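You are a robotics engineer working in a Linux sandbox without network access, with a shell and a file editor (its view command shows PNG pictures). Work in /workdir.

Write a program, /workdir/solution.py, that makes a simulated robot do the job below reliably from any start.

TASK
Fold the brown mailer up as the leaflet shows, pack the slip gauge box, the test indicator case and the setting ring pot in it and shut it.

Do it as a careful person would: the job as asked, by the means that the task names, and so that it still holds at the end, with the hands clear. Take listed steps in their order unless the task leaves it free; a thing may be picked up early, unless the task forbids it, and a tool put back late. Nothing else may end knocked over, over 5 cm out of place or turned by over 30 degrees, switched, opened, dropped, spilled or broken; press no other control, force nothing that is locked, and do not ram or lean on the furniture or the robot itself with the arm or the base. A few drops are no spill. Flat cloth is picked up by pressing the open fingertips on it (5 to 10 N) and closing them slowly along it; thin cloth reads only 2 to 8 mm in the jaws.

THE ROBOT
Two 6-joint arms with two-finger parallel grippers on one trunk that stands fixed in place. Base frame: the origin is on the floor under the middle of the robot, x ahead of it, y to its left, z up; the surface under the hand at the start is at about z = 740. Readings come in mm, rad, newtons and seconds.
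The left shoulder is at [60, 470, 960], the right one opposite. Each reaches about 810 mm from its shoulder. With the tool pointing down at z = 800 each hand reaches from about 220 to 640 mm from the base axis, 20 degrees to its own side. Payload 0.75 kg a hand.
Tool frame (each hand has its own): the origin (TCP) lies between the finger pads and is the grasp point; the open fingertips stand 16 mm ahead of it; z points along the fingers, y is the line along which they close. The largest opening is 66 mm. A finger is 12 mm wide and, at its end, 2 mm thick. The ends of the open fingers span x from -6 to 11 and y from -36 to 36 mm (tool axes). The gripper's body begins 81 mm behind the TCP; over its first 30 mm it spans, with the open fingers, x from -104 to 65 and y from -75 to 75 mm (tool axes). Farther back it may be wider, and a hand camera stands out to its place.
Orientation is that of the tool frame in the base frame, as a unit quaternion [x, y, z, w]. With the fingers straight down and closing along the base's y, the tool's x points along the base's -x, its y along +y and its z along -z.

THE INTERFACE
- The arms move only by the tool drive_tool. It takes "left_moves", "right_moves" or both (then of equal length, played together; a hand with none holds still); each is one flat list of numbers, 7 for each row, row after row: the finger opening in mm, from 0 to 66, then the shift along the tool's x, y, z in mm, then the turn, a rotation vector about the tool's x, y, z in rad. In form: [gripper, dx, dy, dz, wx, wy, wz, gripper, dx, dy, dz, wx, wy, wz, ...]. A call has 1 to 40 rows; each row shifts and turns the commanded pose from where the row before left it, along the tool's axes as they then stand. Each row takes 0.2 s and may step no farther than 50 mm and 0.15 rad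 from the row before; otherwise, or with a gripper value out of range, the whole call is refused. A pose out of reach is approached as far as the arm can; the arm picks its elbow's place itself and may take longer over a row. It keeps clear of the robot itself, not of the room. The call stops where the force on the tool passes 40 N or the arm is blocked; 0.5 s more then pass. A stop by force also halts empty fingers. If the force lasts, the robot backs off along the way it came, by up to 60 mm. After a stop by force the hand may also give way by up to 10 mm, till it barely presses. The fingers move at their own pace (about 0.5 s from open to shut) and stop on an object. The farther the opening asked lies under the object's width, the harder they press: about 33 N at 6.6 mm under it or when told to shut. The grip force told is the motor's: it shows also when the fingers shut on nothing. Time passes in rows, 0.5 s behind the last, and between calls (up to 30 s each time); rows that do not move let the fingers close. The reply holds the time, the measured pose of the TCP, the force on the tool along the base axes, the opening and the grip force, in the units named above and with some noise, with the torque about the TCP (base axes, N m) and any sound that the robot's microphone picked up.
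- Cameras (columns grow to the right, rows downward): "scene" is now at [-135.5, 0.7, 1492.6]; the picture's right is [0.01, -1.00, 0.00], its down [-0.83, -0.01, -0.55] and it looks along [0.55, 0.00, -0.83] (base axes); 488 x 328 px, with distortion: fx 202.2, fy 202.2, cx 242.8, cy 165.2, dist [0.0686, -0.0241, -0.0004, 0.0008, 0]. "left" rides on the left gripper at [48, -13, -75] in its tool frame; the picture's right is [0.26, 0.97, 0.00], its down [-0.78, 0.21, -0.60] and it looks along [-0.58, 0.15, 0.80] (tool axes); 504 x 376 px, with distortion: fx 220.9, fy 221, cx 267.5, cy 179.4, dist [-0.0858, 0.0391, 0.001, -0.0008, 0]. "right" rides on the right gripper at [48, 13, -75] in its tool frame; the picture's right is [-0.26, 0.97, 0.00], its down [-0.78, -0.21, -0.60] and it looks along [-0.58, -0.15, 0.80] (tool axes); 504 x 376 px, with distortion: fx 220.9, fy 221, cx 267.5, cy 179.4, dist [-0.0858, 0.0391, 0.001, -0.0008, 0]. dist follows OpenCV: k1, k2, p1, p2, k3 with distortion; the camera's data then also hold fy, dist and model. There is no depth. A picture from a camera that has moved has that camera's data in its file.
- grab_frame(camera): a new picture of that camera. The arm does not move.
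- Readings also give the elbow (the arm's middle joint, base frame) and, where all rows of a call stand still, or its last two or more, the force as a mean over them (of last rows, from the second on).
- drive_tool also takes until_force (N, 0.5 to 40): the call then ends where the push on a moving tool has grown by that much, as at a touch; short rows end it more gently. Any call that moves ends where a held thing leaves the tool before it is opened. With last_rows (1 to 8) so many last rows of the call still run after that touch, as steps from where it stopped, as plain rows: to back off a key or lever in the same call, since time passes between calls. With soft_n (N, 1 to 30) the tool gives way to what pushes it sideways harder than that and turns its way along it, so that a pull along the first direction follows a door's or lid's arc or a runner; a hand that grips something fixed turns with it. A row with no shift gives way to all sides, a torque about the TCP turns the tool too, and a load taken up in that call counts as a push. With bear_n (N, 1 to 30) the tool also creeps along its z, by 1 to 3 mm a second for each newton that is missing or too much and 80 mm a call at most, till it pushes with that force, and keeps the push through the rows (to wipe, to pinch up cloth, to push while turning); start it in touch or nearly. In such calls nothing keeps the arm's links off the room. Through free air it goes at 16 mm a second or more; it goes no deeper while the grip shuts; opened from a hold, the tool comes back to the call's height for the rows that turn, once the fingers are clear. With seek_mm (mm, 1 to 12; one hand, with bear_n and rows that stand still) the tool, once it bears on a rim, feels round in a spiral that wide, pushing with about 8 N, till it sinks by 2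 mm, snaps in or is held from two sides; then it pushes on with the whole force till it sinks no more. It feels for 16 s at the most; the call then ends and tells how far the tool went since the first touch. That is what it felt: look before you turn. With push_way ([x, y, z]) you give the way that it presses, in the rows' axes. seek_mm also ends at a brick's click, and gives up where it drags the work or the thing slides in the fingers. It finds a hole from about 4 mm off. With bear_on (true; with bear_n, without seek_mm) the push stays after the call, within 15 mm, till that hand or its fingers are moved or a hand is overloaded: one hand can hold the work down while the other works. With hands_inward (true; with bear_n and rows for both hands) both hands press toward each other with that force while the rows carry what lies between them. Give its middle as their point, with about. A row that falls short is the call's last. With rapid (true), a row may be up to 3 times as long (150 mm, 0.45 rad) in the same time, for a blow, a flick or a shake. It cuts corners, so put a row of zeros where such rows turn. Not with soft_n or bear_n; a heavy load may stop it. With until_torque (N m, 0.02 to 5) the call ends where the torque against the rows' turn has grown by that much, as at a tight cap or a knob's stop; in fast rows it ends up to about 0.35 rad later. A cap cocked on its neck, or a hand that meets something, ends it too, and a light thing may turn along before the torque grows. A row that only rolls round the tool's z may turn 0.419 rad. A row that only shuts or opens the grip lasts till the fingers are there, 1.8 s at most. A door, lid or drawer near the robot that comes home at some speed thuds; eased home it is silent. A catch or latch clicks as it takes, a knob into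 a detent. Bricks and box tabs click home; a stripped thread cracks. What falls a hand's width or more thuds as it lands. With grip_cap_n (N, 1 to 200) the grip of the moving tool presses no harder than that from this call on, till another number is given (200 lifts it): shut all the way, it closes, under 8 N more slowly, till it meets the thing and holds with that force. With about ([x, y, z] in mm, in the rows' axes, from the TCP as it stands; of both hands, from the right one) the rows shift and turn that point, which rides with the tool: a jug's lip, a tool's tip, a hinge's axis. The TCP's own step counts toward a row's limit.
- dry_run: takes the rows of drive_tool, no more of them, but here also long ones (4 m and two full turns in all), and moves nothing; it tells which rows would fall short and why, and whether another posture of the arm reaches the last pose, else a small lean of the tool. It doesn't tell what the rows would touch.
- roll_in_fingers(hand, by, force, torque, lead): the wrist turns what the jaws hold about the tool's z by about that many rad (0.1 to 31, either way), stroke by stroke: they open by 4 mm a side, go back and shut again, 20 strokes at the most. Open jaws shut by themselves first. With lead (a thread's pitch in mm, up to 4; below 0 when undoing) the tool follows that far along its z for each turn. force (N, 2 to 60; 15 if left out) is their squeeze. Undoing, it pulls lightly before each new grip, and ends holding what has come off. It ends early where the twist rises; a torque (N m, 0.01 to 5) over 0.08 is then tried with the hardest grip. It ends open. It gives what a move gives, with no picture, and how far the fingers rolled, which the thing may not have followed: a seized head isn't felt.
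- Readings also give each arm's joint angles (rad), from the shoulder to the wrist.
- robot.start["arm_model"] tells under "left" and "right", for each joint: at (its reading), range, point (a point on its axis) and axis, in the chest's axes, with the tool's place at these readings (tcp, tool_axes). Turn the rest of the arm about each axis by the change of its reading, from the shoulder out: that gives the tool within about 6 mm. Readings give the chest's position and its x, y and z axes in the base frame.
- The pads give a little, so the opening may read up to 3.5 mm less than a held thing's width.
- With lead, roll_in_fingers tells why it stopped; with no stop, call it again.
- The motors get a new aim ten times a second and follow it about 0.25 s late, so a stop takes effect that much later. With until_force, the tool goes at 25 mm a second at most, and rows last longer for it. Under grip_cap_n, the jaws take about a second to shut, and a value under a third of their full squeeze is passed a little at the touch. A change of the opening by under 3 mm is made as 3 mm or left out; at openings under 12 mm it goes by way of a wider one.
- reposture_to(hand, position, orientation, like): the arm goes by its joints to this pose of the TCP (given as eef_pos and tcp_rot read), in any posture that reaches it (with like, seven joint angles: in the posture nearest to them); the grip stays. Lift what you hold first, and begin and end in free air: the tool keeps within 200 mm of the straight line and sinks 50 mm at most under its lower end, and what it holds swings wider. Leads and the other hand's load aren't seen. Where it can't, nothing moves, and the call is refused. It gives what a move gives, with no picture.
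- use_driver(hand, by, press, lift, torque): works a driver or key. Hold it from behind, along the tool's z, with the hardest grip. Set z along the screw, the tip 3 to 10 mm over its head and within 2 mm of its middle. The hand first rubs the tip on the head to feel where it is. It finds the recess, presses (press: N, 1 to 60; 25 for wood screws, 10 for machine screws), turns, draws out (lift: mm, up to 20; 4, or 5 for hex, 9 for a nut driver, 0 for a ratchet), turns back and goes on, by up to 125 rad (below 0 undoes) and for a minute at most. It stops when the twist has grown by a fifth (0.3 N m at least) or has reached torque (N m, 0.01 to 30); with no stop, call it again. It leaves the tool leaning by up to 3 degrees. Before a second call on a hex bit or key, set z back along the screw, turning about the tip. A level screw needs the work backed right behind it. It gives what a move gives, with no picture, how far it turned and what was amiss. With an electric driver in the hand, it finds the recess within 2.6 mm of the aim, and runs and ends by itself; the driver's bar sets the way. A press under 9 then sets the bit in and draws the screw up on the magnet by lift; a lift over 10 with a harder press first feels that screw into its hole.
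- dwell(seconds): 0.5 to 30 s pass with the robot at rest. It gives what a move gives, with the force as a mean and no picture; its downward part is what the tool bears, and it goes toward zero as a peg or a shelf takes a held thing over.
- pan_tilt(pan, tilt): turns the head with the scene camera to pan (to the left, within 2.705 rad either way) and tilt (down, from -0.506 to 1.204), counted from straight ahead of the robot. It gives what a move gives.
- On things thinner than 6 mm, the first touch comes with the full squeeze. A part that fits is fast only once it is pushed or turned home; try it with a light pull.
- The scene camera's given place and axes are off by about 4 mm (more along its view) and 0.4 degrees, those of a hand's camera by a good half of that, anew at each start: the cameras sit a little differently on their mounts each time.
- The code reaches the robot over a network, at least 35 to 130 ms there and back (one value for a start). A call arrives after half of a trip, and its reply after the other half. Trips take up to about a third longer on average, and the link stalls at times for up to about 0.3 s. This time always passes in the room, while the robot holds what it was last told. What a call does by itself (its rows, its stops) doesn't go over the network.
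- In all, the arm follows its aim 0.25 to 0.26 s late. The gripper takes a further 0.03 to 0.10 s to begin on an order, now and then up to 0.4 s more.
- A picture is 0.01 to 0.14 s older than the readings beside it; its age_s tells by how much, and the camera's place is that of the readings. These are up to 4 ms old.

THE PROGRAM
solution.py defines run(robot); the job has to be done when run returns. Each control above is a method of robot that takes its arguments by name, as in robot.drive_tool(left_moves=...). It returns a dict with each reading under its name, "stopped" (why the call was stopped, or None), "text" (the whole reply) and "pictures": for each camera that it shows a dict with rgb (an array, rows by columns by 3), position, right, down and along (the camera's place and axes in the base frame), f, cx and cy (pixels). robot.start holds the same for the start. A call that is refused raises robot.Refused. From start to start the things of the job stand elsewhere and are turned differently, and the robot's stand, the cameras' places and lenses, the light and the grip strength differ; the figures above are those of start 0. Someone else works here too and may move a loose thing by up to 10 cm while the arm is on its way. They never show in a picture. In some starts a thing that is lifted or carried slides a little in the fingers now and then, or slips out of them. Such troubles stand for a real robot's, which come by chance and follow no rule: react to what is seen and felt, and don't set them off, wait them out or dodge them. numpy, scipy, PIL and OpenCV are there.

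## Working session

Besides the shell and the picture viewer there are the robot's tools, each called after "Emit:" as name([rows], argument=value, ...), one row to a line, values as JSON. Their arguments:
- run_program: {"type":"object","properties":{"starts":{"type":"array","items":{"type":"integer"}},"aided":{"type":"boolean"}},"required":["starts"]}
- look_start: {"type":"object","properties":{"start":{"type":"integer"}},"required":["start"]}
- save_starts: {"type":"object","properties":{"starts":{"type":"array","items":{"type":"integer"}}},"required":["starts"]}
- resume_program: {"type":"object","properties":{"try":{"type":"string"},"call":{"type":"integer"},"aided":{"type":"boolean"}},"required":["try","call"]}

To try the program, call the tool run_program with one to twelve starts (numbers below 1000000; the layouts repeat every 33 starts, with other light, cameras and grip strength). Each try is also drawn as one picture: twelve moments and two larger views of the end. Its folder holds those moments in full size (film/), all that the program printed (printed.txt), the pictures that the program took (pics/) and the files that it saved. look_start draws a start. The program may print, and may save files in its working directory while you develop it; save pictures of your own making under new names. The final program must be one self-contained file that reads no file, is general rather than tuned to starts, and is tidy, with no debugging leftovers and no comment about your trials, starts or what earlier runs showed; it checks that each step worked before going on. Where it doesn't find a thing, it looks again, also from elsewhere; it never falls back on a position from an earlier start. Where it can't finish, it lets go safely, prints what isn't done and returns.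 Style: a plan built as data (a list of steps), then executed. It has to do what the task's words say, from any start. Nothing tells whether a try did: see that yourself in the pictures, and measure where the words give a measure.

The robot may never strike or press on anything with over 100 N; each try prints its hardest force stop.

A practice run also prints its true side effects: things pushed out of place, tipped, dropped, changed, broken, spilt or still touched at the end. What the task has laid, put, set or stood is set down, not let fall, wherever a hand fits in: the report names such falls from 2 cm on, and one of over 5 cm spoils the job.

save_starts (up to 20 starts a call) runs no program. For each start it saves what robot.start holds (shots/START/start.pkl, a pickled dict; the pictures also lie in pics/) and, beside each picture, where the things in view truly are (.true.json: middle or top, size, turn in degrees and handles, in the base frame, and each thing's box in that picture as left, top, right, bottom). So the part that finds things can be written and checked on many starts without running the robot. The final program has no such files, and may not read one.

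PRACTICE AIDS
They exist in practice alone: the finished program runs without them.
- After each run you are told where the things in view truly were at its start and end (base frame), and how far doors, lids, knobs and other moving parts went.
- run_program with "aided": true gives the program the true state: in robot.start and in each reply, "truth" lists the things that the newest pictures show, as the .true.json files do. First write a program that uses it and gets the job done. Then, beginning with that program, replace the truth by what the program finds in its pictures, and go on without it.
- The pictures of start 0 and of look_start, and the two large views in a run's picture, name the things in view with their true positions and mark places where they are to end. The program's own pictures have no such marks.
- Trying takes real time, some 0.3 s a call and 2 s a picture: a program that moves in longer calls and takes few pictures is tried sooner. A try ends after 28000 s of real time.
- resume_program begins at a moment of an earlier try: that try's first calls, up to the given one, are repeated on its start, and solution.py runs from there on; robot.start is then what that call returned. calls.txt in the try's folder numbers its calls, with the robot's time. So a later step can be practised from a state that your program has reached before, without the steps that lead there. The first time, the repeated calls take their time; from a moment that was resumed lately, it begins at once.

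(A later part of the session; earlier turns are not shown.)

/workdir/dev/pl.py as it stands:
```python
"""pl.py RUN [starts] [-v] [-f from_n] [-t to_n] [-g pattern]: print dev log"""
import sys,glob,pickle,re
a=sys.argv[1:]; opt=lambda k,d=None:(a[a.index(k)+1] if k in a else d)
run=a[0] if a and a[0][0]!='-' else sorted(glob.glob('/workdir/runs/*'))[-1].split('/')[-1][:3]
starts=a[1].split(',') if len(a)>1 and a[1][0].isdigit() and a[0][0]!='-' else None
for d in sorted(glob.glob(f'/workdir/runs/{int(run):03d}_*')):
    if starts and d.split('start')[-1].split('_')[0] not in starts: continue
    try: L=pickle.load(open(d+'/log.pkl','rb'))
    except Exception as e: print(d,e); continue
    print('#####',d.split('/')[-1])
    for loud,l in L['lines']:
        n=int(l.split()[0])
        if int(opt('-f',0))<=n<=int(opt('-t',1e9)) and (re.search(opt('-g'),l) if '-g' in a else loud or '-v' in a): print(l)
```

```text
truly, at the end (base frame, mm): brown mailer left wall top middle [399.0, 83.0, 795.0], turned to 79.7 degrees (shut 90.0, open 0.0); brown mailer right wall top middle [393.0, -107.0, 795.0], turned to 79.9 degrees (shut 90.0, open 0.0); brown mailer left lid wing middle [399.0, 76.0, 773.0], turned to 88.8 degrees (shut 90.0, open 0.0); brown mailer left inner wall middle [399.0, 80.0, 770.0], turned to 99.4 degrees (shut 90.0, open 0.0); brown mailer right lid wing middle [393.0, -99.0, 773.0], turned to 88.8 degrees (shut 90.0, open 0.0); brown mailer left outer wall middle [399.0, 87.0, 768.0], turned to 89.6 degrees (shut 90.0, open 0.0); brown mailer right inner wall middle [393.0, -103.0, 770.0], turned to 99.2 degrees (shut 90.0, open 0.0); brown mailer right outer wall middle [393.0, -110.0, 768.0], turned to 89.6 degrees (shut 90.0, open 0.0);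 brown mailer lid middle [397.0, -12.0, 792.0], turned to 91.4 degrees (shut 90.0, open 0.0); brown mailer front wall middle [339.0, -10.0, 768.0], turned to 89.4 degrees (shut 90.0, open 0.0); brown mailer tuck flap middle [342.0, -10.0, 767.0], turned to 88.1 degrees (shut 90.0, open 0.0); brown mailer back wall middle [452.0, -14.0, 768.0], turned to 91.0 degrees (shut 90.0, open 0.0); outgoing tray middle [494.0, 229.0, 747.0], turned 87.0 degrees; black banana plug middle [502.0, -375.0, 746.0], turned -90.0 degrees; black banana plug middle [502.0, -415.0, 746.0], turned -90.0 degrees; red banana plug middle [502.0, 395.0, 746.0], turned -90.0 degrees
truly, parts that move: brown mailer back wall turns from 90 (shut) to 0 (open) degrees: -0 at the start, -0 to 161.6 on the way, 91 at the end; brown mailer left outer wall turns from 90 (shut) to 0 (open) degrees: -0 at the start, -0 to 90.5 on the way, 89.6 at the end; brown mailer front wall turns from 90 (shut) to 0 (open) degrees: 0 at the start, 0 to 91.3 on the way, 89.4 at the end; brown mailer left back ear turns from 90 (shut) to 0 (open) degrees: 0 at the start, -76.5 to 152.2 on the way, 89.5 at the end; brown mailer left wall top turns from 90 (shut) to 0 (open) degrees: 0 at the start, -0.4 to 98.3 on the way, 79.7 at the end; brown mailer left front ear turns from 90 (shut) to 0 (open) degrees: -0 at the start, -0 to 156.6 on the way, 89.5 at the end; brown mailer left inner wall turns from 90 (shut) to 0 (open) degrees: 0 at the start, 0 to 109.7 on the way, 99.4 at the end; brown mailer lid turns from 90 (shut) to 0 (open) degrees: -0 at the start, -0.3 to 91.4 on the way, 91.4 at the end

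start 61: the program ran to its end; ended at 323 s after 212 calls; force stops 0; side effects: parcel tray was pushed out of place; picture: runs/080_start61/film.png
truly, at the start (base frame, mm): brown mailer middle [389.0, -111.0, 741.0], turned -93.0 degrees; slip gauge box middle [415.0, 173.0, 754.0], turned 168.0 degrees; brown mailer inside top [393.0, -111.0, 743.0], turned -93.0 degrees; test indicator case middle [437.0, 250.0, 754.0], turned 159.0 degrees; setting ring pot middle [458.0, 326.0, 754.0], turned 164.0 degrees; outgoing tray middle [437.0, 250.0, 747.0], turned 164.0 degrees; brown mailer front wall middle [307.0, -106.0, 741.0], turned to -0.0 degrees (shut 90.0, open 0.0); brown mailer left front ear middle [315.0, 13.0, 741.0], turned to -0.0 degrees (shut 90.0, open 0.0); brown mailer left inner wall middle [400.0, 73.0, 741.0], turned to 0.0 degrees (shut 90.0, open 0.0); brown mailer left wall top middle [399.0, 44.0, 741.0], turned to 0.0 degrees (shut 90.0, open 0.0); brown mailer left outer wall middle [397.0, 14.0, 741.0], turned to -0.0 degrees (shut 90.0, open 0.0); brown mailer right front ear middle [301.0, -226.0, 741.0], turned to -0.0 degrees (shut 90.0, open 0.0); brown mailer right outer wall middle [382.0, -236.0, 741.0], turned to -0.0 degrees (shut 90.0, open 0.0); brown mailer back wall middle [473.0, -116.0, 741.0], turned to -0.0 degrees (shut 90.0, open 0.0); brown mailer left back ear middle [478.0, 4.0, 741.0], turned to 0.0 degrees (shut 90.0, open 0.0); brown mailer right wall top middle [380.0, -266.0, 741.0], turned to 0.0 degrees (shut 90.0, open 0.0)
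truly, at the end (base frame, mm): brown mailer middle [409.0, -44.0, 742.0], turned -153.0 degrees; slip gauge box middle [390.0, 325.0, 754.0], turned -175.0 degrees; brown mailer inside top [411.0, -48.0, 743.0], turned -153.0 degrees; test indicator case middle [388.0, 405.0, 754.0], turned 176.0 degrees; setting ring pot middle [387.0, 483.0, 754.0], turned -179.0 degrees; brown mailer right lid wing middle [384.0, -231.0, 788.0], turned to 0.1 degrees (shut 90.0, open 0.0); brown mailer lid middle [478.0, -182.0, 788.0], turned to 0.1 degrees (shut 90.0, open 0.0); brown mailer tuck flap middle [510.0, -245.0, 821.0], turned to 0.0 degrees (shut 90.0, open 0.0); brown mailer front wall middle [375.0, 24.0, 759.0], turned to 41.5 degrees (shut 90.0, open 0.0); brown mailer left front ear middle [482.0, 77.0, 758.0], turned to 0.0 degrees (shut 90.0, open 0.0); brown mailer back wall middle [445.0, -116.0, 753.0], turned to 25.2 degrees (shut 90.0, open 0.0); brown mailer right back ear middle [338.0, -169.0, 752.0], turned to 0.0 degrees (shut 90.0, open 0.0); brown mailer left outer wall middle [521.0, 12.0, 742.0], turned to 0.8 degrees (shut 90.0, open 0.0); brown mailer left lid wing middle [574.0, -135.0, 788.0], turned to 0.1 degrees (shut 90.0, open 0.0); brown mailer left wall top middle [548.0, 25.0, 742.0], turned to 0.2 degrees (shut 90.0, open 0.0); brown mailer right outer wall middle [297.0, -100.0, 742.0], turned to 0.8 degrees (shut 90.0, open 0.0)
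truly, parts that move: brown mailer front wall turns from 90 (shut) to 0 (open) degrees: -0 at the start, -0 to 85.9 on the way, 41.5 at the end; brown mailer left front ear turns from 90 (shut) to 0 (open) degrees: -0 at the start, -0 to -0 on the way, 0 at the end; brown mailer left inner wall turns from 90 (shut) to 0 (open) degrees: 0 at the start, 0 to 0 on the way, -0 at the end; brown mailer left wall top turns from 90 (shut) to 0 (open) degrees: 0 at the start, 0 to 0.2 on the way, 0.2 at the end; brown mailer left outer wall turns from 90 (shut) to 0 (open) degrees: -0 at the start, -0 to 3.4 on the way, 0.8 at the end; brown mailer right front ear turns from 90 (shut) to 0 (open) degrees: -0 at the start, -0 to -0 on the way, 0 at the end; brown mailer right outer wall turns from 90 (shut) to 0 (open) degrees: -0 at the start, -0 to 3.4 on the way, 0.8 at the end; brown mailer back wall turns from 90 (shut) to 0 (open) degrees: -0 at the start, -0 to 68.2 on the way, 25.2 at the end

start 64: the program ran to its end; ended at 990 s after 547 calls; force stops 0; side effects: parcel tray was pushed out of place; picture: runs/080_start64/film.png
truly, at the start (base frame, mm): brown mailer middle [471.0, -247.0, 741.0], turned 129.0 degrees; slip gauge box middle [453.0, 45.0, 754.0], turned 99.0 degrees; brown mailer inside top [467.0, -250.0, 743.0], turned 129.0 degrees; test indicator case middle [533.0, 52.0, 754.0], turned 90.0 degrees; setting ring pot middle [610.0, 58.0, 754.0], turned 95.0 degrees; brown mailer back wall middle [406.0, -299.0, 741.0], turned to -0.0 degrees (shut 90.0, open 0.0); brown mailer right back ear middle [332.0, -205.0, 741.0], turned to 0.0 degrees (shut 90.0, open 0.0); brown mailer right outer wall middle [393.0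, -150.0, 741.0], turned to -0.0 degrees (shut 90.0, open 0.0); brown mailer lid middle [342.0, -350.0, 741.0], turned to -0.0 degrees (shut 90.0, open 0.0); brown mailer right lid wing middle [275.0, -268.0, 741.0], turned to 0.0 degrees (shut 90.0, open 0.0); brown mailer right wall top middle [374.0, -126.0, 741.0], turned to 0.0 degrees (shut 90.0, open 0.0); brown mailer front wall middle [535.0, -196.0, 741.0], turned to 0.0 degrees (shut 90.0, open 0.0); brown mailer left back ear middle [481.0, -392.0, 741.0], turned to 0.0 degrees (shut 90.0, open 0.0); brown mailer right front ear middle [460.0, -103.0, 741.0], turned to -0.0 degrees (shut 90.0, open 0.0); brown mailer left outer wall middle [548.0, -345.0, 741.0], turned to -0.0 degrees (shut 90.0, open 0.0); brown mailer right inner wall middle [356.0, -103.0, 741.0], turned to 0.0 degrees (shut 90.0, open 0.0)
truly, at the end (base frame, mm): brown mailer middle [409.0, -20.0, 741.0], turned -90.0 degrees; slip gauge box middle [414.0, -76.0, 753.0], turned 1.0 degrees; brown mailer inside top [413.0, -20.0, 743.0], turned -90.0 degrees; test indicator case middle [414.0, 35.0, 753.0], turned -3.0 degrees; setting ring pot middle [407.0, -21.0, 753.0], turned 31.0 degrees; brown mailer right lid wing middle [465.0, -126.0, 851.0], turned to -0.1 degrees (shut 90.0, open 0.0); brown mailer left lid wing middle [465.0, 86.0, 851.0], turned to 0.1 degrees (shut 90.0, open 0.0); brown mailer tuck flap middle [446.0, -20.0, 918.0], turned to 51.8 degrees (shut 90.0, open 0.0); brown mailer right wall top middle [408.0, -115.0, 795.0], turned to 80.2 degrees (shut 90.0, open 0.0); brown mailer left wall top middle [409.0, 76.0, 795.0], turned to 79.4 degrees (shut 90.0, open 0.0); brown mailer right outer wall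 middle [408.0, -118.0, 768.0], turned to 89.6 degrees (shut 90.0, open 0.0); brown mailer right inner wall middle [408.0, -111.0, 770.0], turned to 98.9 degrees (shut 90.0, open 0.0); brown mailer lid middle [465.0, -20.0, 849.0], turned to 1.1 degrees (shut 90.0, open 0.0); brown mailer left inner wall middle [409.0, 72.0, 770.0], turned to 99.6 degrees (shut 90.0, open 0.0); brown mailer left outer wall middle [409.0, 79.0, 768.0], turned to 89.6 degrees (shut 90.0, open 0.0); brown mailer front wall middle [352.0, -19.0, 768.0], turned to 90.0 degrees (shut 90.0, open 0.0)
truly, parts that move: brown mailer back wall turns from 90 (shut) to 0 (open) degrees: -0 at the start, -0 to 161.7 on the way, 89.6 at the end; brown mailer right back ear turns from 90 (shut) to 0 (open) degrees: 0 at the start, -43 to 148.5 on the way, 89.5 at the end; brown mailer right outer wall turns from 90 (shut) to 0 (open) degrees: -0 at the start, -0.1 to 90.5 on the way, 89.6 at the end; brown mailer lid turns from 90 (shut) to 0 (open) degrees: -0 at the start, -0.8 to 2.4 on the way, 1.1 at the end; brown mailer right lid wing turns from 90 (shut) to 0 (open) degrees: 0 at the start, -0.1 to 0.3 on the way, -0.1 at the end; brown mailer right wall top turns from 90 (shut) to 0 (open) degrees: 0 at the start, -0.5 to 99.1 on the way, 80.2 at the end; brown mailer front wall turns from 90 (shut) to 0 (open) degrees: 0 at the start, 0 to 91.4 on the way, 90 at the end; brown mailer left back ear turns from 90 (shut) to 0 (open) degrees: 0 at the start, -76.5 to 154.5 on the way, 89.5 at the end

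start 81: the program ran to its end; ended at 1018 s after 569 calls; force stops 0; side effects: none; picture: runs/080_start81/film.png
truly, at the start (base frame, mm): brown mailer middle [479.0, -287.0, 741.0], turned -108.0 degrees; slip gauge box middle [408.0, 169.0, 754.0], turned 24.0 degrees; brown mailer inside top [483.0, -288.0, 743.0], turned -108.0 degrees; test indicator case middle [436.0, 94.0, 754.0], turned 15.0 degrees; setting ring pot middle [463.0, 21.0, 754.0], turned 20.0 degrees; brown mailer right outer wall middle [441.0, -406.0, 741.0], turned to -0.0 degrees (shut 90.0, open 0.0); brown mailer right front ear middle [365.0, -376.0, 741.0], turned to -0.0 degrees (shut 90.0, open 0.0); brown mailer front wall middle [400.0, -262.0, 741.0], turned to 0.0 degrees (shut 90.0, open 0.0); brown mailer right wall top middle [432.0, -435.0, 741.0], turned to 0.0 degrees (shut 90.0, open 0.0); brown mailer right inner wall middle [423.0, -463.0, 741.0], turned to 0.0 degrees (shut 90.0, open 0.0); brown mailer right back ear middle [521.0, -426.0, 741.0], turned to 0.0 degrees (shut 90.0, open 0.0); brown mailer back wall middle [558.0, -313.0, 741.0], turned to -0.0 degrees (shut 90.0, open 0.0); outgoing tray middle [436.0, 94.0, 747.0], turned 20.0 degrees; brown mailer left front ear middle [438.0, -148.0, 741.0], turned to -0.0 degrees (shut 90.0, open 0.0); brown mailer left outer wall middle [517.0, -168.0, 741.0], turned to -0.0 degrees (shut 90.0, open 0.0); brown mailer right lid wing middle [605.0, -439.0, 741.0], turned to 0.0 degrees (shut 90.0, open 0.0)
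truly, at the end (base frame, mm): brown mailer left wall top middle [393.0, -92.0, 795.0], turned to 79.9 degrees (shut 90.0, open 0.0); brown mailer right wall top middle [396.0, -283.0, 795.0], turned to 80.3 degrees (shut 90.0, open 0.0); brown mailer right lid wing middle [396.0, -275.0, 773.0], turned to 88.8 degrees (shut 90.0, open 0.0); brown mailer left lid wing middle [393.0, -100.0, 773.0], turned to 88.8 degrees (shut 90.0, open 0.0); brown mailer right inner wall middle [396.0, -279.0, 770.0], turned to 98.8 degrees (shut 90.0, open 0.0); brown mailer left outer wall middle [393.0, -89.0, 768.0], turned to 89.6 degrees (shut 90.0, open 0.0); brown mailer right outer wall middle [396.0, -286.0, 768.0], turned to 89.6 degrees (shut 90.0, open 0.0); brown mailer left inner wall middle [393.0, -96.0, 770.0], turned to 99.2 degrees (shut 90.0, open 0.0); brown mailer lid middle [395.0, -187.0, 792.0], turned to 91.5 degrees (shut 90.0, open 0.0); brown mailer front wall middle [338.0, -188.0, 768.0], turned to 89.4 degrees (shut 90.0, open 0.0); brown mailer tuck flap middle [341.0, -188.0, 767.0], turned to 88.0 degrees (shut 90.0, open 0.0); brown mailer back wall middle [451.0, -187.0, 768.0], turned to 90.9 degrees (shut 90.0, open 0.0); outgoing tray middle [436.0, 107.0, 747.0], turned 21.0 degrees; red banana plug middle [602.0, 145.0, 746.0], turned -90.0 degrees; red banana plug middle [602.0, 185.0, 746.0], turned -90.0 degrees; yellow banana plug middle [602.0, 230.0, 746.0], turned -90.0 degrees
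truly, parts that move: brown mailer right outer wall turns from 90 (shut) to 0 (open) degrees: -0 at the start, -0 to 90.5 on the way, 89.6 at the end; brown mailer right front ear turns from 90 (shut) to 0 (open) degrees: -0 at the start, -0 to 154.7 on the way, 89.5 at the end; brown mailer front wall turns from 90 (shut) to 0 (open) degrees: 0 at the start, 0 to 91 on the way, 89.4 at the end; brown mailer right wall top turns from 90 (shut) to 0 (open) degrees: 0 at the start, -0.1 to 98.4 on the way, 80.3 at the end; brown mailer right inner wall turns from 90 (shut) to 0 (open) degrees: 0 at the start, 0 to 108.9 on the way, 98.8 at the end; brown mailer right back ear turns from 90 (shut) to 0 (open) degrees: 0 at the start, -43 to 153.2 on the way, 89.5 at the end; brown mailer back wall turns from 90 (shut) to 0 (open) degrees: -0 at the start, -0 to 161.7 on the way, 90.9 at the end; brown mailer left front ear turns from 90 (shut) to 0 (open) degrees: -0 at the start, -0 to 157.1 on the way, 89.5 at the end

start 84: the program ran to its end; ended at 1028 s after 594 calls; force stops 0; side effects: none; picture: runs/080_start84/film.png
truly, at the start (base frame, mm): brown mailer middle [430.0, -258.0, 741.0], turned -90.0 degrees; slip gauge box middle [525.0, 93.0, 754.0], turned -84.0 degrees; brown mailer inside top [434.0, -258.0, 743.0], turned -90.0 degrees; test indicator case middle [445.0, 90.0, 754.0], turned -93.0 degrees; setting ring pot middle [367.0, 86.0, 754.0], turned -88.0 degrees; outgoing tray middle [445.0, 90.0, 747.0], turned -88.0 degrees; brown mailer right outer wall middle [430.0, -383.0, 741.0], turned to -0.0 degrees (shut 90.0, open 0.0); brown mailer right back ear middle [512.0, -377.0, 741.0], turned to 0.0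 degrees (shut 90.0, open 0.0); brown mailer right wall top middle [430.0, -412.0, 741.0], turned to 0.0 degrees (shut 90.0, open 0.0); brown mailer right inner wall middle [431.0, -442.0, 741.0], turned to 0.0 degrees (shut 90.0, open 0.0); brown mailer left inner wall middle [430.0, -73.0, 741.0], turned to 0.0 degrees (shut 90.0, open 0.0); brown mailer right front ear middle [349.0, -377.0, 741.0], turned to -0.0 degrees (shut 90.0, open 0.0); brown mailer back wall middle [514.0, -257.0, 741.0], turned to -0.0 degrees (shut 90.0, open 0.0); brown mailer right lid wing middle [596.0, -364.0, 741.0], turned to 0.0 degrees (shut 90.0, open 0.0); brown mailer left wall top middle [430.0, -103.0, 741.0], turned to 0.0 degrees (shut 90.0, open 0.0); brown mailer left front ear middle [349.0, -138.0, 741.0], turned to -0.0 degrees (shut 90.0, open 0.0)
truly, at the end (base frame, mm): brown mailer left wall top middle [396.0, -32.0, 795.0], turned to 79.7 degrees (shut 90.0, open 0.0); brown mailer right wall top middle [395.0, -222.0, 795.0], turned to 79.6 degrees (shut 90.0, open 0.0); brown mailer left lid wing middle [396.0, -40.0, 773.0], turned to 88.8 degrees (shut 90.0, open 0.0); brown mailer left outer wall middle [396.0, -29.0, 768.0], turned to 89.6 degrees (shut 90.0, open 0.0); brown mailer left inner wall middle [396.0, -36.0, 770.0], turned to 99.4 degrees (shut 90.0, open 0.0); brown mailer right lid wing middle [396.0, -214.0, 773.0], turned to 88.8 degrees (shut 90.0, open 0.0); brown mailer right inner wall middle [395.0, -218.0, 770.0], turned to 99.5 degrees (shut 90.0, open 0.0); brown mailer right outer wall middle [395.0, -226.0, 768.0], turned to 89.6 degrees (shut 90.0, open 0.0); brown mailer lid middle [397.0, -127.0, 792.0], turned to 91.4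 degrees (shut 90.0, open 0.0); brown mailer front wall middle [339.0, -127.0, 768.0], turned to 89.4 degrees (shut 90.0, open 0.0); brown mailer tuck flap middle [342.0, -127.0, 767.0], turned to 88.0 degrees (shut 90.0, open 0.0); outgoing tray middle [445.0, 89.0, 747.0], turned -90.0 degrees; brown mailer back wall middle [452.0, -127.0, 768.0], turned to 90.9 degrees (shut 90.0, open 0.0); red banana plug middle [552.0, 195.0, 746.0], turned -90.0 degrees; red banana plug middle [552.0, 235.0, 746.0], turned -90.0 degrees; yellow banana plug middle [552.0, 280.0, 746.0], turned -90.0 degrees
truly, parts that move: brown mailer right outer wall turns from 90 (shut) to 0 (open) degrees: -0 at the start, -0 to 90.5 on the way, 89.6 at the end; brown mailer right back ear turns from 90 (shut) to 0 (open) degrees: 0 at the start, -41.7 to 153.9 on the way, 89.5 at the end; brown mailer right wall top turns from 90 (shut) to 0 (open) degrees: 0 at the start, -0.5 to 98.5 on the way, 79.6 at the end; brown mailer right inner wall turns from 90 (shut) to 0 (open) degrees: 0 at the start, 0 to 109.9 on the way, 99.5 at the end; brown mailer left inner wall turns from 90 (shut) to 0 (open) degrees: 0 at the start, 0 to 110.2 on the way, 99.4 at the end; brown mailer right front ear turns from 90 (shut) to 0 (open) degrees: -0 at the start, -0 to 151.3 on the way, 89.5 at the end; brown mailer back wall turns from 90 (shut) to 0 (open) degrees: -0 at the start, -0 to 161.3 on the way, 90.9 at the end; brown mailer right lid wing turns from 90 (shut) to 0 (open) degrees: 0 at the start, -1.6 to 113 on the way, 88.8 at the end
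```

```bash
cd /workdir && python3 dev/pl.py 080 -g '!!|Trace|shifted' | cut -c1-260 | head -100; wc -l src/*.py
```

```text
##### 080_start57
374  shifted l -102,5,14 e-4,5,-6 F-8,4,-3 g66.0 box3,15,-1 t0 F=90 B=90 lo=90 lt=80 li=100 rfe=90 ro=90 rt=79 ri=100
386  shifted l -104,8,16 e-6,8,-4 F-8,4,-3 g66.0 box1,16,-0 t0 F=90 B=90 lo=90 lt=80 li=100 ro=90 rt=79 ri=100
398  shifted l -104,8,16 e-6,8,-4 F-7,4,-3 g66.0 box1,16,-0 t0 F=90 B=90 lo=90 lt=80 li=100 ro=90 rt=79 ri=100
410  shifted l -103,7,16 e-5,7,-4 F-7,4,-3 g66.0 box1,16,-0 t0 F=90 B=90 lo=90 lt=80 li=100 ro=90 rt=80 ri=100
419 !! Stopped (bring the box to the middle). Not done: bring the box to the middle; pack the slip gauge box; pack the test indicator case; pack the setting ring pot; crease the tuck flap; fold the wings in and lower the lid; shut the lid; clear the tray's pla
##### 080_start59
375  shifted l -103,3,20 e-5,3,-0 F-8,3,-2 g66.0 box1,14,-0 t0 F=90 B=90 lo=90 lt=80 li=99 rfe=90 ro=90 rt=80 ri=99
560 !! The mailer is folded, packed and shut.
##### 080_start61
212 !! Stopped (the mailer cannot be made out). Not done: break the front and back creases; stand the back wall up; turn the box to face the robot; fold the left ears in; fold the right ears in; roll the right wall and lock it; roll the left wall and lock it; 
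##### 080_start64
393  shifted l -102,4,17 e-4,4,-3 F-7,2,-3 g66.1 box1,14,-0 t0 F=90 B=91 lo=90 lt=79 li=100 rfe=90 ro=90 rt=80 ri=99
502  shifted l -105,6,18 e-7,6,-2 F-8,3,-2 g66.1 box-2,17,-1 t0 F=90 B=90 lo=90 lt=79 li=100 ro=90 rt=80 ri=99
514  shifted l -106,6,17 e-8,6,-3 F-7,4,-4 g66.1 box-3,17,-1 t0 F=90 B=90 lo=90 lt=79 li=100 ro=90 rt=80 ri=99
526  shifted l -106,7,18 e-8,7,-2 F-8,4,-3 g66.1 box-3,17,-0 t0 F=90 B=90 lo=90 lt=79 li=100 ro=90 rt=80 ri=99
538  shifted l -106,7,18 e-8,7,-2 F-8,3,-2 g66.1 box-3,17,-0 t0 F=90 B=90 lo=90 lt=79 li=100 ro=90 rt=80 ri=99
547 !! Stopped (bring the box to the middle). Not done: fold the wings in and lower the lid; shut the lid; clear the tray's place; slide the tray back
##### 080_start69
383  shifted l -102,1,19 e-4,1,-1 F-5,3,-2 g65.9 box1,15,-1 t0 F=90 lo=90 lt=80 li=100 rfe=90 ro=90 rt=80 ri=99
395  shifted l -103,4,17 e-5,4,-3 F-5,4,-3 g65.9 box0,15,-1 t0 F=90 B=90 lo=90 lt=80 li=100 ro=90 rt=80 ri=99
407  shifted l -103,3,17 e-5,3,-3 F-5,4,-2 g65.9 box0,15,-1 t0 F=90 B=90 lo=90 lt=80 li=100 ro=90 rt=80 ri=99
419  shifted l -102,3,16 e-4,3,-4 F-5,3,-2 g65.9 box1,15,-1 t0 F=90 B=90 lo=90 lt=80 li=100 ro=90 rt=80 ri=99
428 !! Stopped (bring the box to the middle). Not done: bring the box to the middle; pack the slip gauge box; pack the test indicator case; pack the setting ring pot; crease the tuck flap; fold the wings in and lower the lid; shut the lid; clear the tray's pla
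##### 080_start72
399  shifted l -103,3,17 e-5,3,-3 F-7,3,-2 g66.0 box2,-7,0 t0 B=90 lo=90 lt=80 li=100 rfe=90 ro=90 rt=80 ri=100
466 !! pack the setting ring pot: a pose was out of reach
490 !! pack the setting ring pot: a pose was out of reach
514 !! pack the setting ring pot: a pose was out of reach
538 !! pack the setting ring pot: a pose was out of reach
554 !! Stopped (pack the setting ring pot). Not done: pack the setting ring pot; crease the tuck flap; fold the wings in and lower the lid; shut the lid; clear the tray's place; slide the tray back
##### 080_start73
370  shifted l -101,5,16 e-3,5,-4 F-7,3,-2 g65.9 box2,8,1 t0 lbe=90 lo=90 lt=79 li=100 rfe=90 rbe=-72 ro=90 rt=80 ri=99
479  shifted l -103,9,17 e-5,9,-3 F-7,4,-3 g65.9 box-0,16,1 t0 lbe=90 lo=90 lt=79 li=100 rfe=90 rbe=-70 ro=90 rt=80 ri=99
491  shifted l -103,9,18 e-5,9,-2 F-8,3,-3 g65.9 box-0,16,1 t0 lbe=90 lo=90 lt=79 li=100 rfe=90 rbe=-70 ro=90 rt=80 ri=99
503  shifted l -103,8,18 e-5,8,-2 F-7,4,-3 g65.9 box-0,16,1 t0 lbe=90 lo=90 lt=79 li=100 rfe=90 rbe=-70 ro=90 rt=80 ri=99
515  shifted l -102,9,18 e-4,9,-2 F-7,3,-3 g65.9 box1,17,1 t0 lbe=90 lo=90 lt=79 li=100 rfe=90 rbe=-70 ro=90 rt=80 ri=99
524 !! Stopped (bring the box to the middle). Not done: fold the wings in and lower the lid; shut the lid; clear the tray's place; slide the tray back
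##### 080_start79
202 !! break the front and back creases: the front edge has slipped off the finger
419  shifted l -101,2,17 e-3,2,-3 F-7,4,-3 g66.0 box3,13,-1 t0 F=90 B=89 lo=90 lt=80 li=99 rfe=90 ro=90 rt=80 ri=99
592  shifted l -106,7,18 e-8,7,-2 F-13,-3,2 g65.8 box-177,4,-4 t0 F=89 B=91 L=91 T=88 lw=89 lo=90 lt=80 li=99 rw=89 ro=90 rt=80 ri=99
616 !! The mailer is folded, packed and shut.
##### 080_start81
372  shifted l -103,1,19 e-5,1,-1 F-6,3,-3 g66.0 box1,13,1 t0 F=90 B=90 lo=90 lt=80 li=99 rfe=90 ro=90 rt=80 ri=99
545  shifted l -106,11,20 e-8,11,-0 F-14,-3,2 g66.0 box-180,1,-1 t0 F=89 B=91 L=92 T=88 lw=89 lo=90 lt=80 li=99 rw=89 ro=90 rt=80 ri=99
569 !! The mailer is folded, packed and shut.
##### 080_start84
397  shifted l -100,1,20 e-2,1,0 F-5,4,-2 g65.9 box2,12,-0 t0 F=90 B=90 lo=90 lt=80 li=99 rfe=90 ro=90 rt=80 ri=100
570  shifted l -107,10,18 e-9,10,-2 F-13,-2,2 g65.9 box-113,4,-2 t0 F=89 B=91 L=92 T=88 lw=89 lo=90 lt=80 li=99 rw=89 ro=90 rt=80 ri=100
594 !! The mailer is folded, packed and shut.
   113 src/d_dev.py
   136 src/p1_geometry.py
   333 src/p2_arms.py
   130 src/p3_mailer.py
   265 src/p4_vision.py
   268 src/p5_job.py
   516 src/p6_fold.py
   333 src/p7_pack.py
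   102 src/p8_plan.py
    29 src/x1.py
  2225 total
```

```bash
cd /workdir && cat src/p7_pack.py
```

```text
# -------------------------------------------------------------------------------------- packing it

PACKING_SITE = vec(394, -15, -90)
# Its size and its label's (see block), its ranges of warmth and greenness, and where and how far
# rolled inward it is set down in the box.
Item = namedtuple('Item', 'name size label warmth greenness spot roll')
ITEMS = (Item('slip gauge box', (72, 42, 20, 4), (50, 14, 0, 0), (0.28, 2), (-0.35, 0.25), (55, 3), -18),
         Item('test indicator case', (66, 46, 21, 5), (40, 20, 0, 0), (0.4, 3), (-3, -0.4), (-53, 3), 18),
         Item('setting ring pot', (42, 42, 21, 21), (22, 22, 0, 11), (-3, -0.35), (-0.4, 0.4), (2, -3), 0))


def shift_box(job, site):
    """Slides the box to a site between the open fingers of both hands."""
    def side(arm, x, z):
        return aim((x, 0, z), 180, 45, side=-arm.side)

    def squeezing(share, force):
        place = job.local(between(job.rig.frame, on_bench(*site), share))
        return {arm: Way(place @ side(arm, 98, 20), force * arm.side * place[:3, 0]) for arm in job.arms}
    for arm in job.arms:
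        arm.travel(side(arm, 140, 55), 66)
    job.glance(job.left)
    job.rig.move({arm: [side(arm, 118, 22), side(arm, 106, 20)] for arm in job.arms}, step=12)
    ways = [squeezing(share, 6) for share in np.linspace(0, 1, 6)]
    job.rig.move({arm: [way[arm] for way in ways] for arm in job.arms}, step=12)
    job.place = site
    DEV.st('shifted', job.left)  #dev
    job.rig.move({arm: [side(arm, 118, 22), side(arm, 140, 55)] for arm in job.arms})


def find_item(job, item, view, guess, distance):
    """The place of a thing by its colour and its white label, and how clear it is."""
    colour = (cv2.inRange(view.warmth, *item.warmth) & cv2.inRange(view.greenness, *item.greenness)) / 255
    pale = (soft(abs(view.warmth - 0.05), 0.28, 0.18) * soft(abs(view.greenness), 0.25, 0.15)
            * (view.light > 0.5 * np.percentile(view.light, 75)))
    free = on_map(np.minimum(job.support + 40, job.clutter + 20), view.ground()) > 0
    layers = ((block(item.size, 6, TRAY_FLOOR), -0.5), (block(item.size, 0, TRAY_FLOOR), 1),
              (block(item.label, 0, TRAY_FLOOR + item.size[2]), -2))
    found = seek_layers(view, (colour - pale) * free, layers, guess, distance, range(0, 180, 10) if item.roll else [0], 2)
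    DEV.item(job, item, view, guess, distance, found)  #dev
    return found


def locate(job, item):
    """Looks for a thing with the left hand's camera: on the tray, then elsewhere on the bench."""
    tray, home, box = (vec(*place[:2], BENCH) for place in (job.tray, job.tray_home, job.place))
    for target in (tray - 30 * X, box - 45 * X, (tray + box) / 2, tray + 110 * X, home - 70 * X, home + 90 * X):
        T = viewpoint(job.left, target, 0, 85, 0, 330)
        if T is not None:
            job.left.travel(job.local(T), 66)
            job.rig.wait(0.5)
            place, clearness = find_item(job, item, job.view(job.left), target, 230)
            if clearness > 0.33:
                return place
    return None


def at_its_spot(job, item, place):
    x, y, yaw = place_of(job.local(on_bench(*place))) - (*item.spot, 90)
    return abs(x) < 8 and abs(y) < 12 and abs(wrap(yaw, 180)) < 10 if item.roll else abs(x) < 20 and abs(y) < 22


def carrying_path(job, item, place):
    """The poses of the hand from the grasp of a thing, low over the bench, to its spot in the box."""
    arm, width, grasp = job.left, item.size[1], aim(9.5 * UP, 90, 62)
    spot = vec(item.spot[0] + (0, 3, -3)[job.attempt % 3], item.spot[1], CARD)
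    down = shifted(hinged(np.sign(item.roll) * width / 2 * X, Y, item.roll) @ grasp, spot)
    inward = 3 * np.sign(item.roll) * X
    above = shifted(down, inward + (0, -14, 68))

    def path(choice):
        lying = job.local(on_bench(*place[:2], place[2] + choice[0]))
        poses = [shifted(lying @ hinged(12 * UP, Y, choice[1]) @ grasp, z * UP) for z in (TRAY_FLOOR, 72)]
        if poses[0][0, 3] < -150:
            via = between(poses[1], above, 0.7)
            poses.append(pose(via[:3, :3], (-150, -45, via[2, 3])))
        return [*poses, above, shifted(down, inward + 26 * UP), down]

    def ease(choice):
        poses = path(choice)[:-2]
        poses = [between(a, b, share) for a, b in zip(poses, poses[1:]) for share in (0, 0.25, 0.5, 0.75, 1)]
        joints = [arm.solve(job.rig.frame @ T) for T in poses]
        if min(map(arm.margin, joints)) < 0.08 or np.abs(np.diff(joints, axis=0)).max() > 0.8:
            return -np.inf
        balls = vec(*(arm.balls(q, width + 16) for q in joints))
        fingers = (job.mailer_distance(balls[0, :8, :3] + 12 * UP) - balls[0, :8, 3]).min()
        room = min(job.rig.room(balls[:, 8:], vec((0, 0, 0, 0))).min(), 3 * fingers + 12, 12)
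        return room - abs(choice[1]) / 4 - abs(joints[0][3]) - np.abs(joints[0] - joints[-1]).max()
    choice = max(itertools.product((-90, 90) if item.roll else range(0, 360, 30), (0, -15, 15)), key=ease)
    if np.isinf(ease(choice)):
        raise Setback(f'the {item.name} is out of reach')
    DEV.say('grasp', choice, '%.0f' % ease(choice))  #dev
    return path(choice)


def pick_up(job, item, place):
    """Grips a thing after a close look at it; gives the path on which it is to be carried."""
    arm, width = job.left, item.size[1]
    grasp = carrying_path(job, item, place)[0]
    arm.travel(shifted(grasp, 80 * UP - 25 * unit(grasp[:3, 2] * (1, 1, 0))), 66)
    job.rig.wait(0.5)
    place, clearness = find_item(job, item, job.view(arm), place, 36)
    path = carrying_path(job, item, place)
    if clearness < 0.33:
        raise Setback(f'the {item.name} is not where it was')
    arm.travel(shifted(path[0], 55 * UP), width + 18)
    arm.move(shifted(path[0], 22 * UP))
    arm.learn()
    arm.move(path[0], step=10)
    if arm.held_up > 7 or abs(arm.set_grip(0) - width + 1) > 3.5:
        raise Setback(f'the {item.name} is not between the fingers')
    DEV.st('grip', arm)  #dev
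    return path


def pack(job, item):
    """Takes a thing from where it lies and sets it down in the box, or else back where it was."""
    arm, width = job.left, item.size[1]
    job.stand_aside(job.right)
    place = locate(job, item)
    if place is None:
        raise Setback(f'the {item.name} is not in sight')
    if not at_its_spot(job, item, place):
        path = pick_up(job, item, place)
        try:
            arm.move(*path[1:-2], carrying=True, step=24)
            job.glance(arm)
            arm.move(path[-2], carrying=True)
            arm.learn(0.8 * (arm.held_up < 7))
            arm.move(shifted(path[-1], -UP), step=8, carrying=True)
            DEV.st('down', arm)  #dev
            if arm.width < width - 5 or arm.held_up > 9:
                raise Setback(f'the {item.name} has not come down at its spot')
        except Setback:
            if arm.width > width - 5:
                arm.move(shifted(arm.goal, (path[1] - arm.goal)[2, 3] * UP), *path[2:-3], path[1], path[0], step=15)
            raise
        arm.set_grip(width + 5)
        inward = np.sign(item.roll) * X
        arm.move(shifted(path[-1], 4 * inward + 20 * UP), shifted(path[-1], 20 * inward + (0, -45, 110)))
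        job.rig.wait(0.5)
        place, clearness = find_item(job, item, job.view(arm), apply(job.rig.frame, (*item.spot, 0)), 36)
        DEV.say('item', apply(inverse(DEV.place()), DEV.truth[item.name]['centre']), wrap(DEV.truth[item.name]['yaw'] - place_of(DEV.place())[2] - 90, 180), DEV.truth[item.name].get('tilt'), loud=True) if DEV.truth else 0  #dev
        if clearness < 0.3 or not at_its_spot(job, item, place):
            raise Setback(f'the {item.name} is not seen at its spot')
    job.notes.add(item.name)


# ------------------------------------------------------------------------------------- shutting it

def fold_tuck(job):
    """Creases the tuck flap between the fingers, while the other hand holds the lid by its side."""
    arm, holder, lid = job.right, job.left, job.angles['lid']

    def hold(*args, **options):
        return at_flap(flap_frame(job, -1, lid, 170), 15, -1, *args, **options)

    def flap(*args, **options):
        return at_flap(flap_frame(job, 0, lid), 30, -1, *args, **options)
    start = job.angles['tuck']
    holder.travel(hold(75, 18, 36).pose, 36)
    job.glance(holder)
    holder.move(hold(-12, 18, 36))
    pinch(holder, 'the lid')
    holder.move(hold(-12, force=-6 * UP))
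    DEV.st('hold', holder)  #dev
    arm.travel(flap(62, 18, 36, start).pose, 36)
    arm.move(flap(12, 18, 36, start))
    pinch(arm, 'the tuck flap')
    job.rig.move({holder: [hold(-12, force=vec(0, 2, -6))], arm: [flap(12, turn=a) for a in np.linspace(start, 92, 8)]})
    DEV.st('p92', arm)  #dev
    job.rig.wait(5)
    arm.move(*(flap(12, turn=a) for a in (80, 65, 54)))
    arm.set_grip(30)
    arm.move(flap(70, 15, 30, 54))
    holder.move(hold(-12))
    holder.set_grip(24)
    holder.move(hold(65, 12, 24))
    job.angles['tuck'] = 52


def on_lid(job, angle, y, gap=0, force=0):
    """The right hand's shut fingers on the sloping lid, at a given y."""
    frame = job.frames(lid=angle)['lid']
    point = apply(frame, (20, 109.5, 0))
    point = point + frame[:3, 1] * (y - point[1]) / frame[1, 1] + gap * UP
    T = aim(ZERO, 190, 45)
    corner = max((vec(x, w, 16) for x in (-2, 8) for w in (-2, 2)), key=lambda c: T[:3, :3] @ c @ frame[:3, 2])
    return Way(shifted(T, point - apply(T, corner)), -force * UP)


def fold_wings(job):
    """Creases the lid and both wings, and lowers the lid so that the wings stay inside the walls."""
    def both(path, **options):
        job.rig.move({arm: path(-arm.side) for arm in job.arms}, **options)

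    def wing(s, lid, *args, y=168, lean=15, **options):
        return at_flap(flap_frame(job, s, lid, y), -lean * s, -s, *args, **options)

    def sweep(s, lid, angle, force=None):
        """The inside finger, come round to the wing's outside, wedges it toward the other finger."""
        r, d = 32, ramp(angle, (0, 45, 90, 150), (8, 4, 1.5, 2))
        u, n = r * cos(angle) + d * sin(angle), r * sin(angle) - d * cos(angle)
        if force is None:
            force = flap_frame(job, s, lid)[:3, :3] @ vec(-sin(angle), 0, cos(angle)) * 3 * soft(angle, 60, 80)
        return wing(s, lid, u, n, ramp(angle, (0, 70, 102, 112), (10, n + 17, n + 17, n + 4)), force=force, y=180, lean=22)

    def leave(s):
        return [wing(s, 46, u, n, 38, y=180, lean=22) for u, n in ((0, 30), (20, 28), (50, 28))]

    def bend(angles):
        lid = 2 if max(angles.values()) > 90 else 10
        both(lambda s: [wing(s, lid, 12, turn=a) for a in np.linspace(bent[s], angles[s], 7)[1:]])
        bent.update(angles)

    def lower(angle, force):
        job.right.move(on_lid(job, angle, -5, 0, force), step=10)
        DEV.st('lower', job.right)  #dev
        if job.right.held_up > 8:
            job.angles.update({'lid': 14, 'left wing': 62, 'right wing': 62})
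            raise Setback('a wing has caught on its wall')
    start = job.angles['lid']
    bent = {s: job.angles[f'{SIDES[s]} wing'] for s in SIDES}
    for arm in job.arms:
        arm.travel(shifted(wing(-arm.side, start, 100, 22, 44, bent[-arm.side]).pose, 30 * UP), 44, wrist=-1)
    job.glance(job.left)
    both(lambda s: [wing(s, start, u, 22, 44, bent[s]) for u in (60, 12)])
    both(lambda s: [wing(s, start, 12, turn=bent[s])], settle=4)
    if not all(0.7 < arm.width < 6 for arm in job.arms):
        raise Setback('a wing is not between the fingers')
    DEV.st('pinch', job.left)  #dev
    if max(bent.values()) < 20:
        both(lambda s: [wing(s, a, 12, force=vec(0, -soft(a, 10, 16), -5)) for a in (start, 8, 16, 24, 32, 20, 10)])
    DEV.st('L10', job.left)  #dev
    for s in SIDES:
        bend({s: 108, -s: 60})
        job.rig.wait(SETTING_TIME)
        DEV.st('p108', job.arms[s > 0])  #dev
        bend({s: 60, -s: 60})
    both(lambda s: [wing(s, 10, 12, 12, 24, 60)], settle=2)
    both(lambda s: [wing(s, 10, 60, 12, 24, 60), wing(s, 10, 64, 12, 24, 30), wing(s, 10, 46, 18, 24)])
    DEV.st('off', job.left)  #dev
    both(lambda s: [sweep(s, 10, a) for a in (55, 65, 75, 90, 102, 112)])
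    DEV.st('w112', job.left)  #dev
    both(lambda s: [sweep(s, a, 112, vec(-3 * s, -1, -2)) for a in (15, 25, 35, 46)])
    DEV.st('L46', job.left)  #dev
    job.angles.update({'lid': 46, 'left wing': 100, 'right wing': 100})
    job.right.move(*leave(1))
    job.right.travel(on_lid(job, 46, -5, 35).pose, 0, wrist=-1)
    lower(46, 2)
    job.left.move(*leave(-1), shifted(leave(-1)[-1].pose, vec(-60, -30, 30)))
    for angle in (56, 72):
        lower(angle, 3)
    job.rig.wait(3)
    DEV.st('pushed', job.right)  #dev
    job.right.move(on_lid(job, 55, -5, 0, 1), on_lid(job, 42, -5), on_lid(job, 40, -5, 40))
    job.angles.update({'lid': 40, 'left wing': 88, 'right wing': 88})


def shut_lid(job):
    """Steers the tuck flap behind the front wall with one finger and closes the lid with the other."""
    arm, backstop = job.left, job.right
    lid, tuck = job.angles['lid'], job.angles['tuck']

    def behind(y, z, force=0):
        T = tool(ZERO, heading(180, 52) - np.tan(np.radians(12)) * Y, -Y)
        return Way(with_finger(T, -UP, 60, vec(28, y, z)), -force * UP)

    def fork(dip):
        return tool(ZERO, heading(90, dip) + 0.3 * X, -X)

    def steer(a, b, r, grip, gap=0):
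        """The front finger on the tuck flap, with the lid at the angle a and the flap at b."""
        frames = job.frames(lid=a, tuck=b)
        point = apply(frames['tuck'], (0, 219 + r, -gap))
        push = ramp(b, (tuck, 92), (0, 175)) / r
        weight = max(0, ramp(a, (40, 70), (20, 220)) - push * (r + 109.5 * cos(b))) / 75 * (grip < 45)
        force = frames['tuck'][:3, :3] @ vec(0, ramp(b, (60, 100), (-0.4, 0)), 1) * push
        T = with_finger(fork(ramp(b, (50, 105), (86, 76))), -Y, grip, point)
        return Way(shifted(T, T[:3, 2]), force + frames['lid'][:3, 2] * weight, grip)

    def close(a, grip, dip, force, gap=0):
        frame = job.frames(lid=a)['lid']
        return Way(with_finger(fork(dip), Y, grip, apply(frame, (0, 182, -gap))), force * frame[:3, 2], grip)
    backstop.travel(behind(78, 60).pose, 60)
    arm.travel(shifted(steer(lid, tuck, 32, 50, 25).pose, 20 * UP), 50)
    job.glance(arm)
    backstop.move(behind(72, 20), behind(66, 8), step=20)
    backstop.learn()
    backstop.move(behind(62, 6), behind(62, 0), behind(62, 0, 10), step=4)
    arm.move(steer(lid, tuck, 32, 50, 10))
    arm.learn()
    DEV.st('stop', backstop)  #dev
    top = max(lid + 2, 50)
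    for b in np.linspace(tuck, 104, 5):
        arm.move(steer(ramp(b, (tuck, 76), (lid, top)), b, 32, 50), step=10)
        DEV.st('t%.0f' % b, arm)  #dev
        arm.learn(0.5)
    arm.move(Way(arm.goal, job.rig.frame[:3, :3].T @ arm.force), grip=38, settle=2)
    for a, b in ((52, 116), (58, 116), (64, 116), (69, 114), (73, 110)):
        if a > lid:
            arm.move(steer(a, b, 38 * cos(a - 14) / sin(b), 38), step=10)
            DEV.st('%d/%d' % (a, b), arm)  #dev
            arm.learn(0.5)
    arm.trim = np.zeros(6)
    arm.move(close(74, 46, 76, 2.5), close(76, 56, 78, 3))
    DEV.st('away', arm)  #dev
    for a, force in ((82, 4), (87, 5), (90, 8), (90, 12)):
        arm.move(close(a, 56, 80, force), settle=2)
        DEV.st('L%d' % a, arm)  #dev
    job.rig.wait(SETTING_TIME)
    if arm.held_up < 7.5:
        job.notes.add('lid pressed home')
    job.rig.move({arm: [close(90, 56, 80, 0), close(90, 56, 80, 0, 80)], backstop: [behind(62, 0), behind(78, 60)]})
    job.angles.update(lid=91, tuck=88)


def in_trays_way(job):
    """How far the box has to go to the right, so that the tray can come back."""
    box = apply(job.rig.frame, block((200, 116, 0, 0)))
    return box[:, 1].max() + 35 - apply(on_bench(*job.tray_home), block(TRAY))[:, 1].min()


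def clear_tray_home(job):
    shift_box(job, vec(PACKING_SITE[0], job.place[1] - in_trays_way(job) - 10, -90))


def return_tray(job):
    look_at_tray(job)
    slide_tray(job, job.tray_home)
    look_at_tray(job)
```

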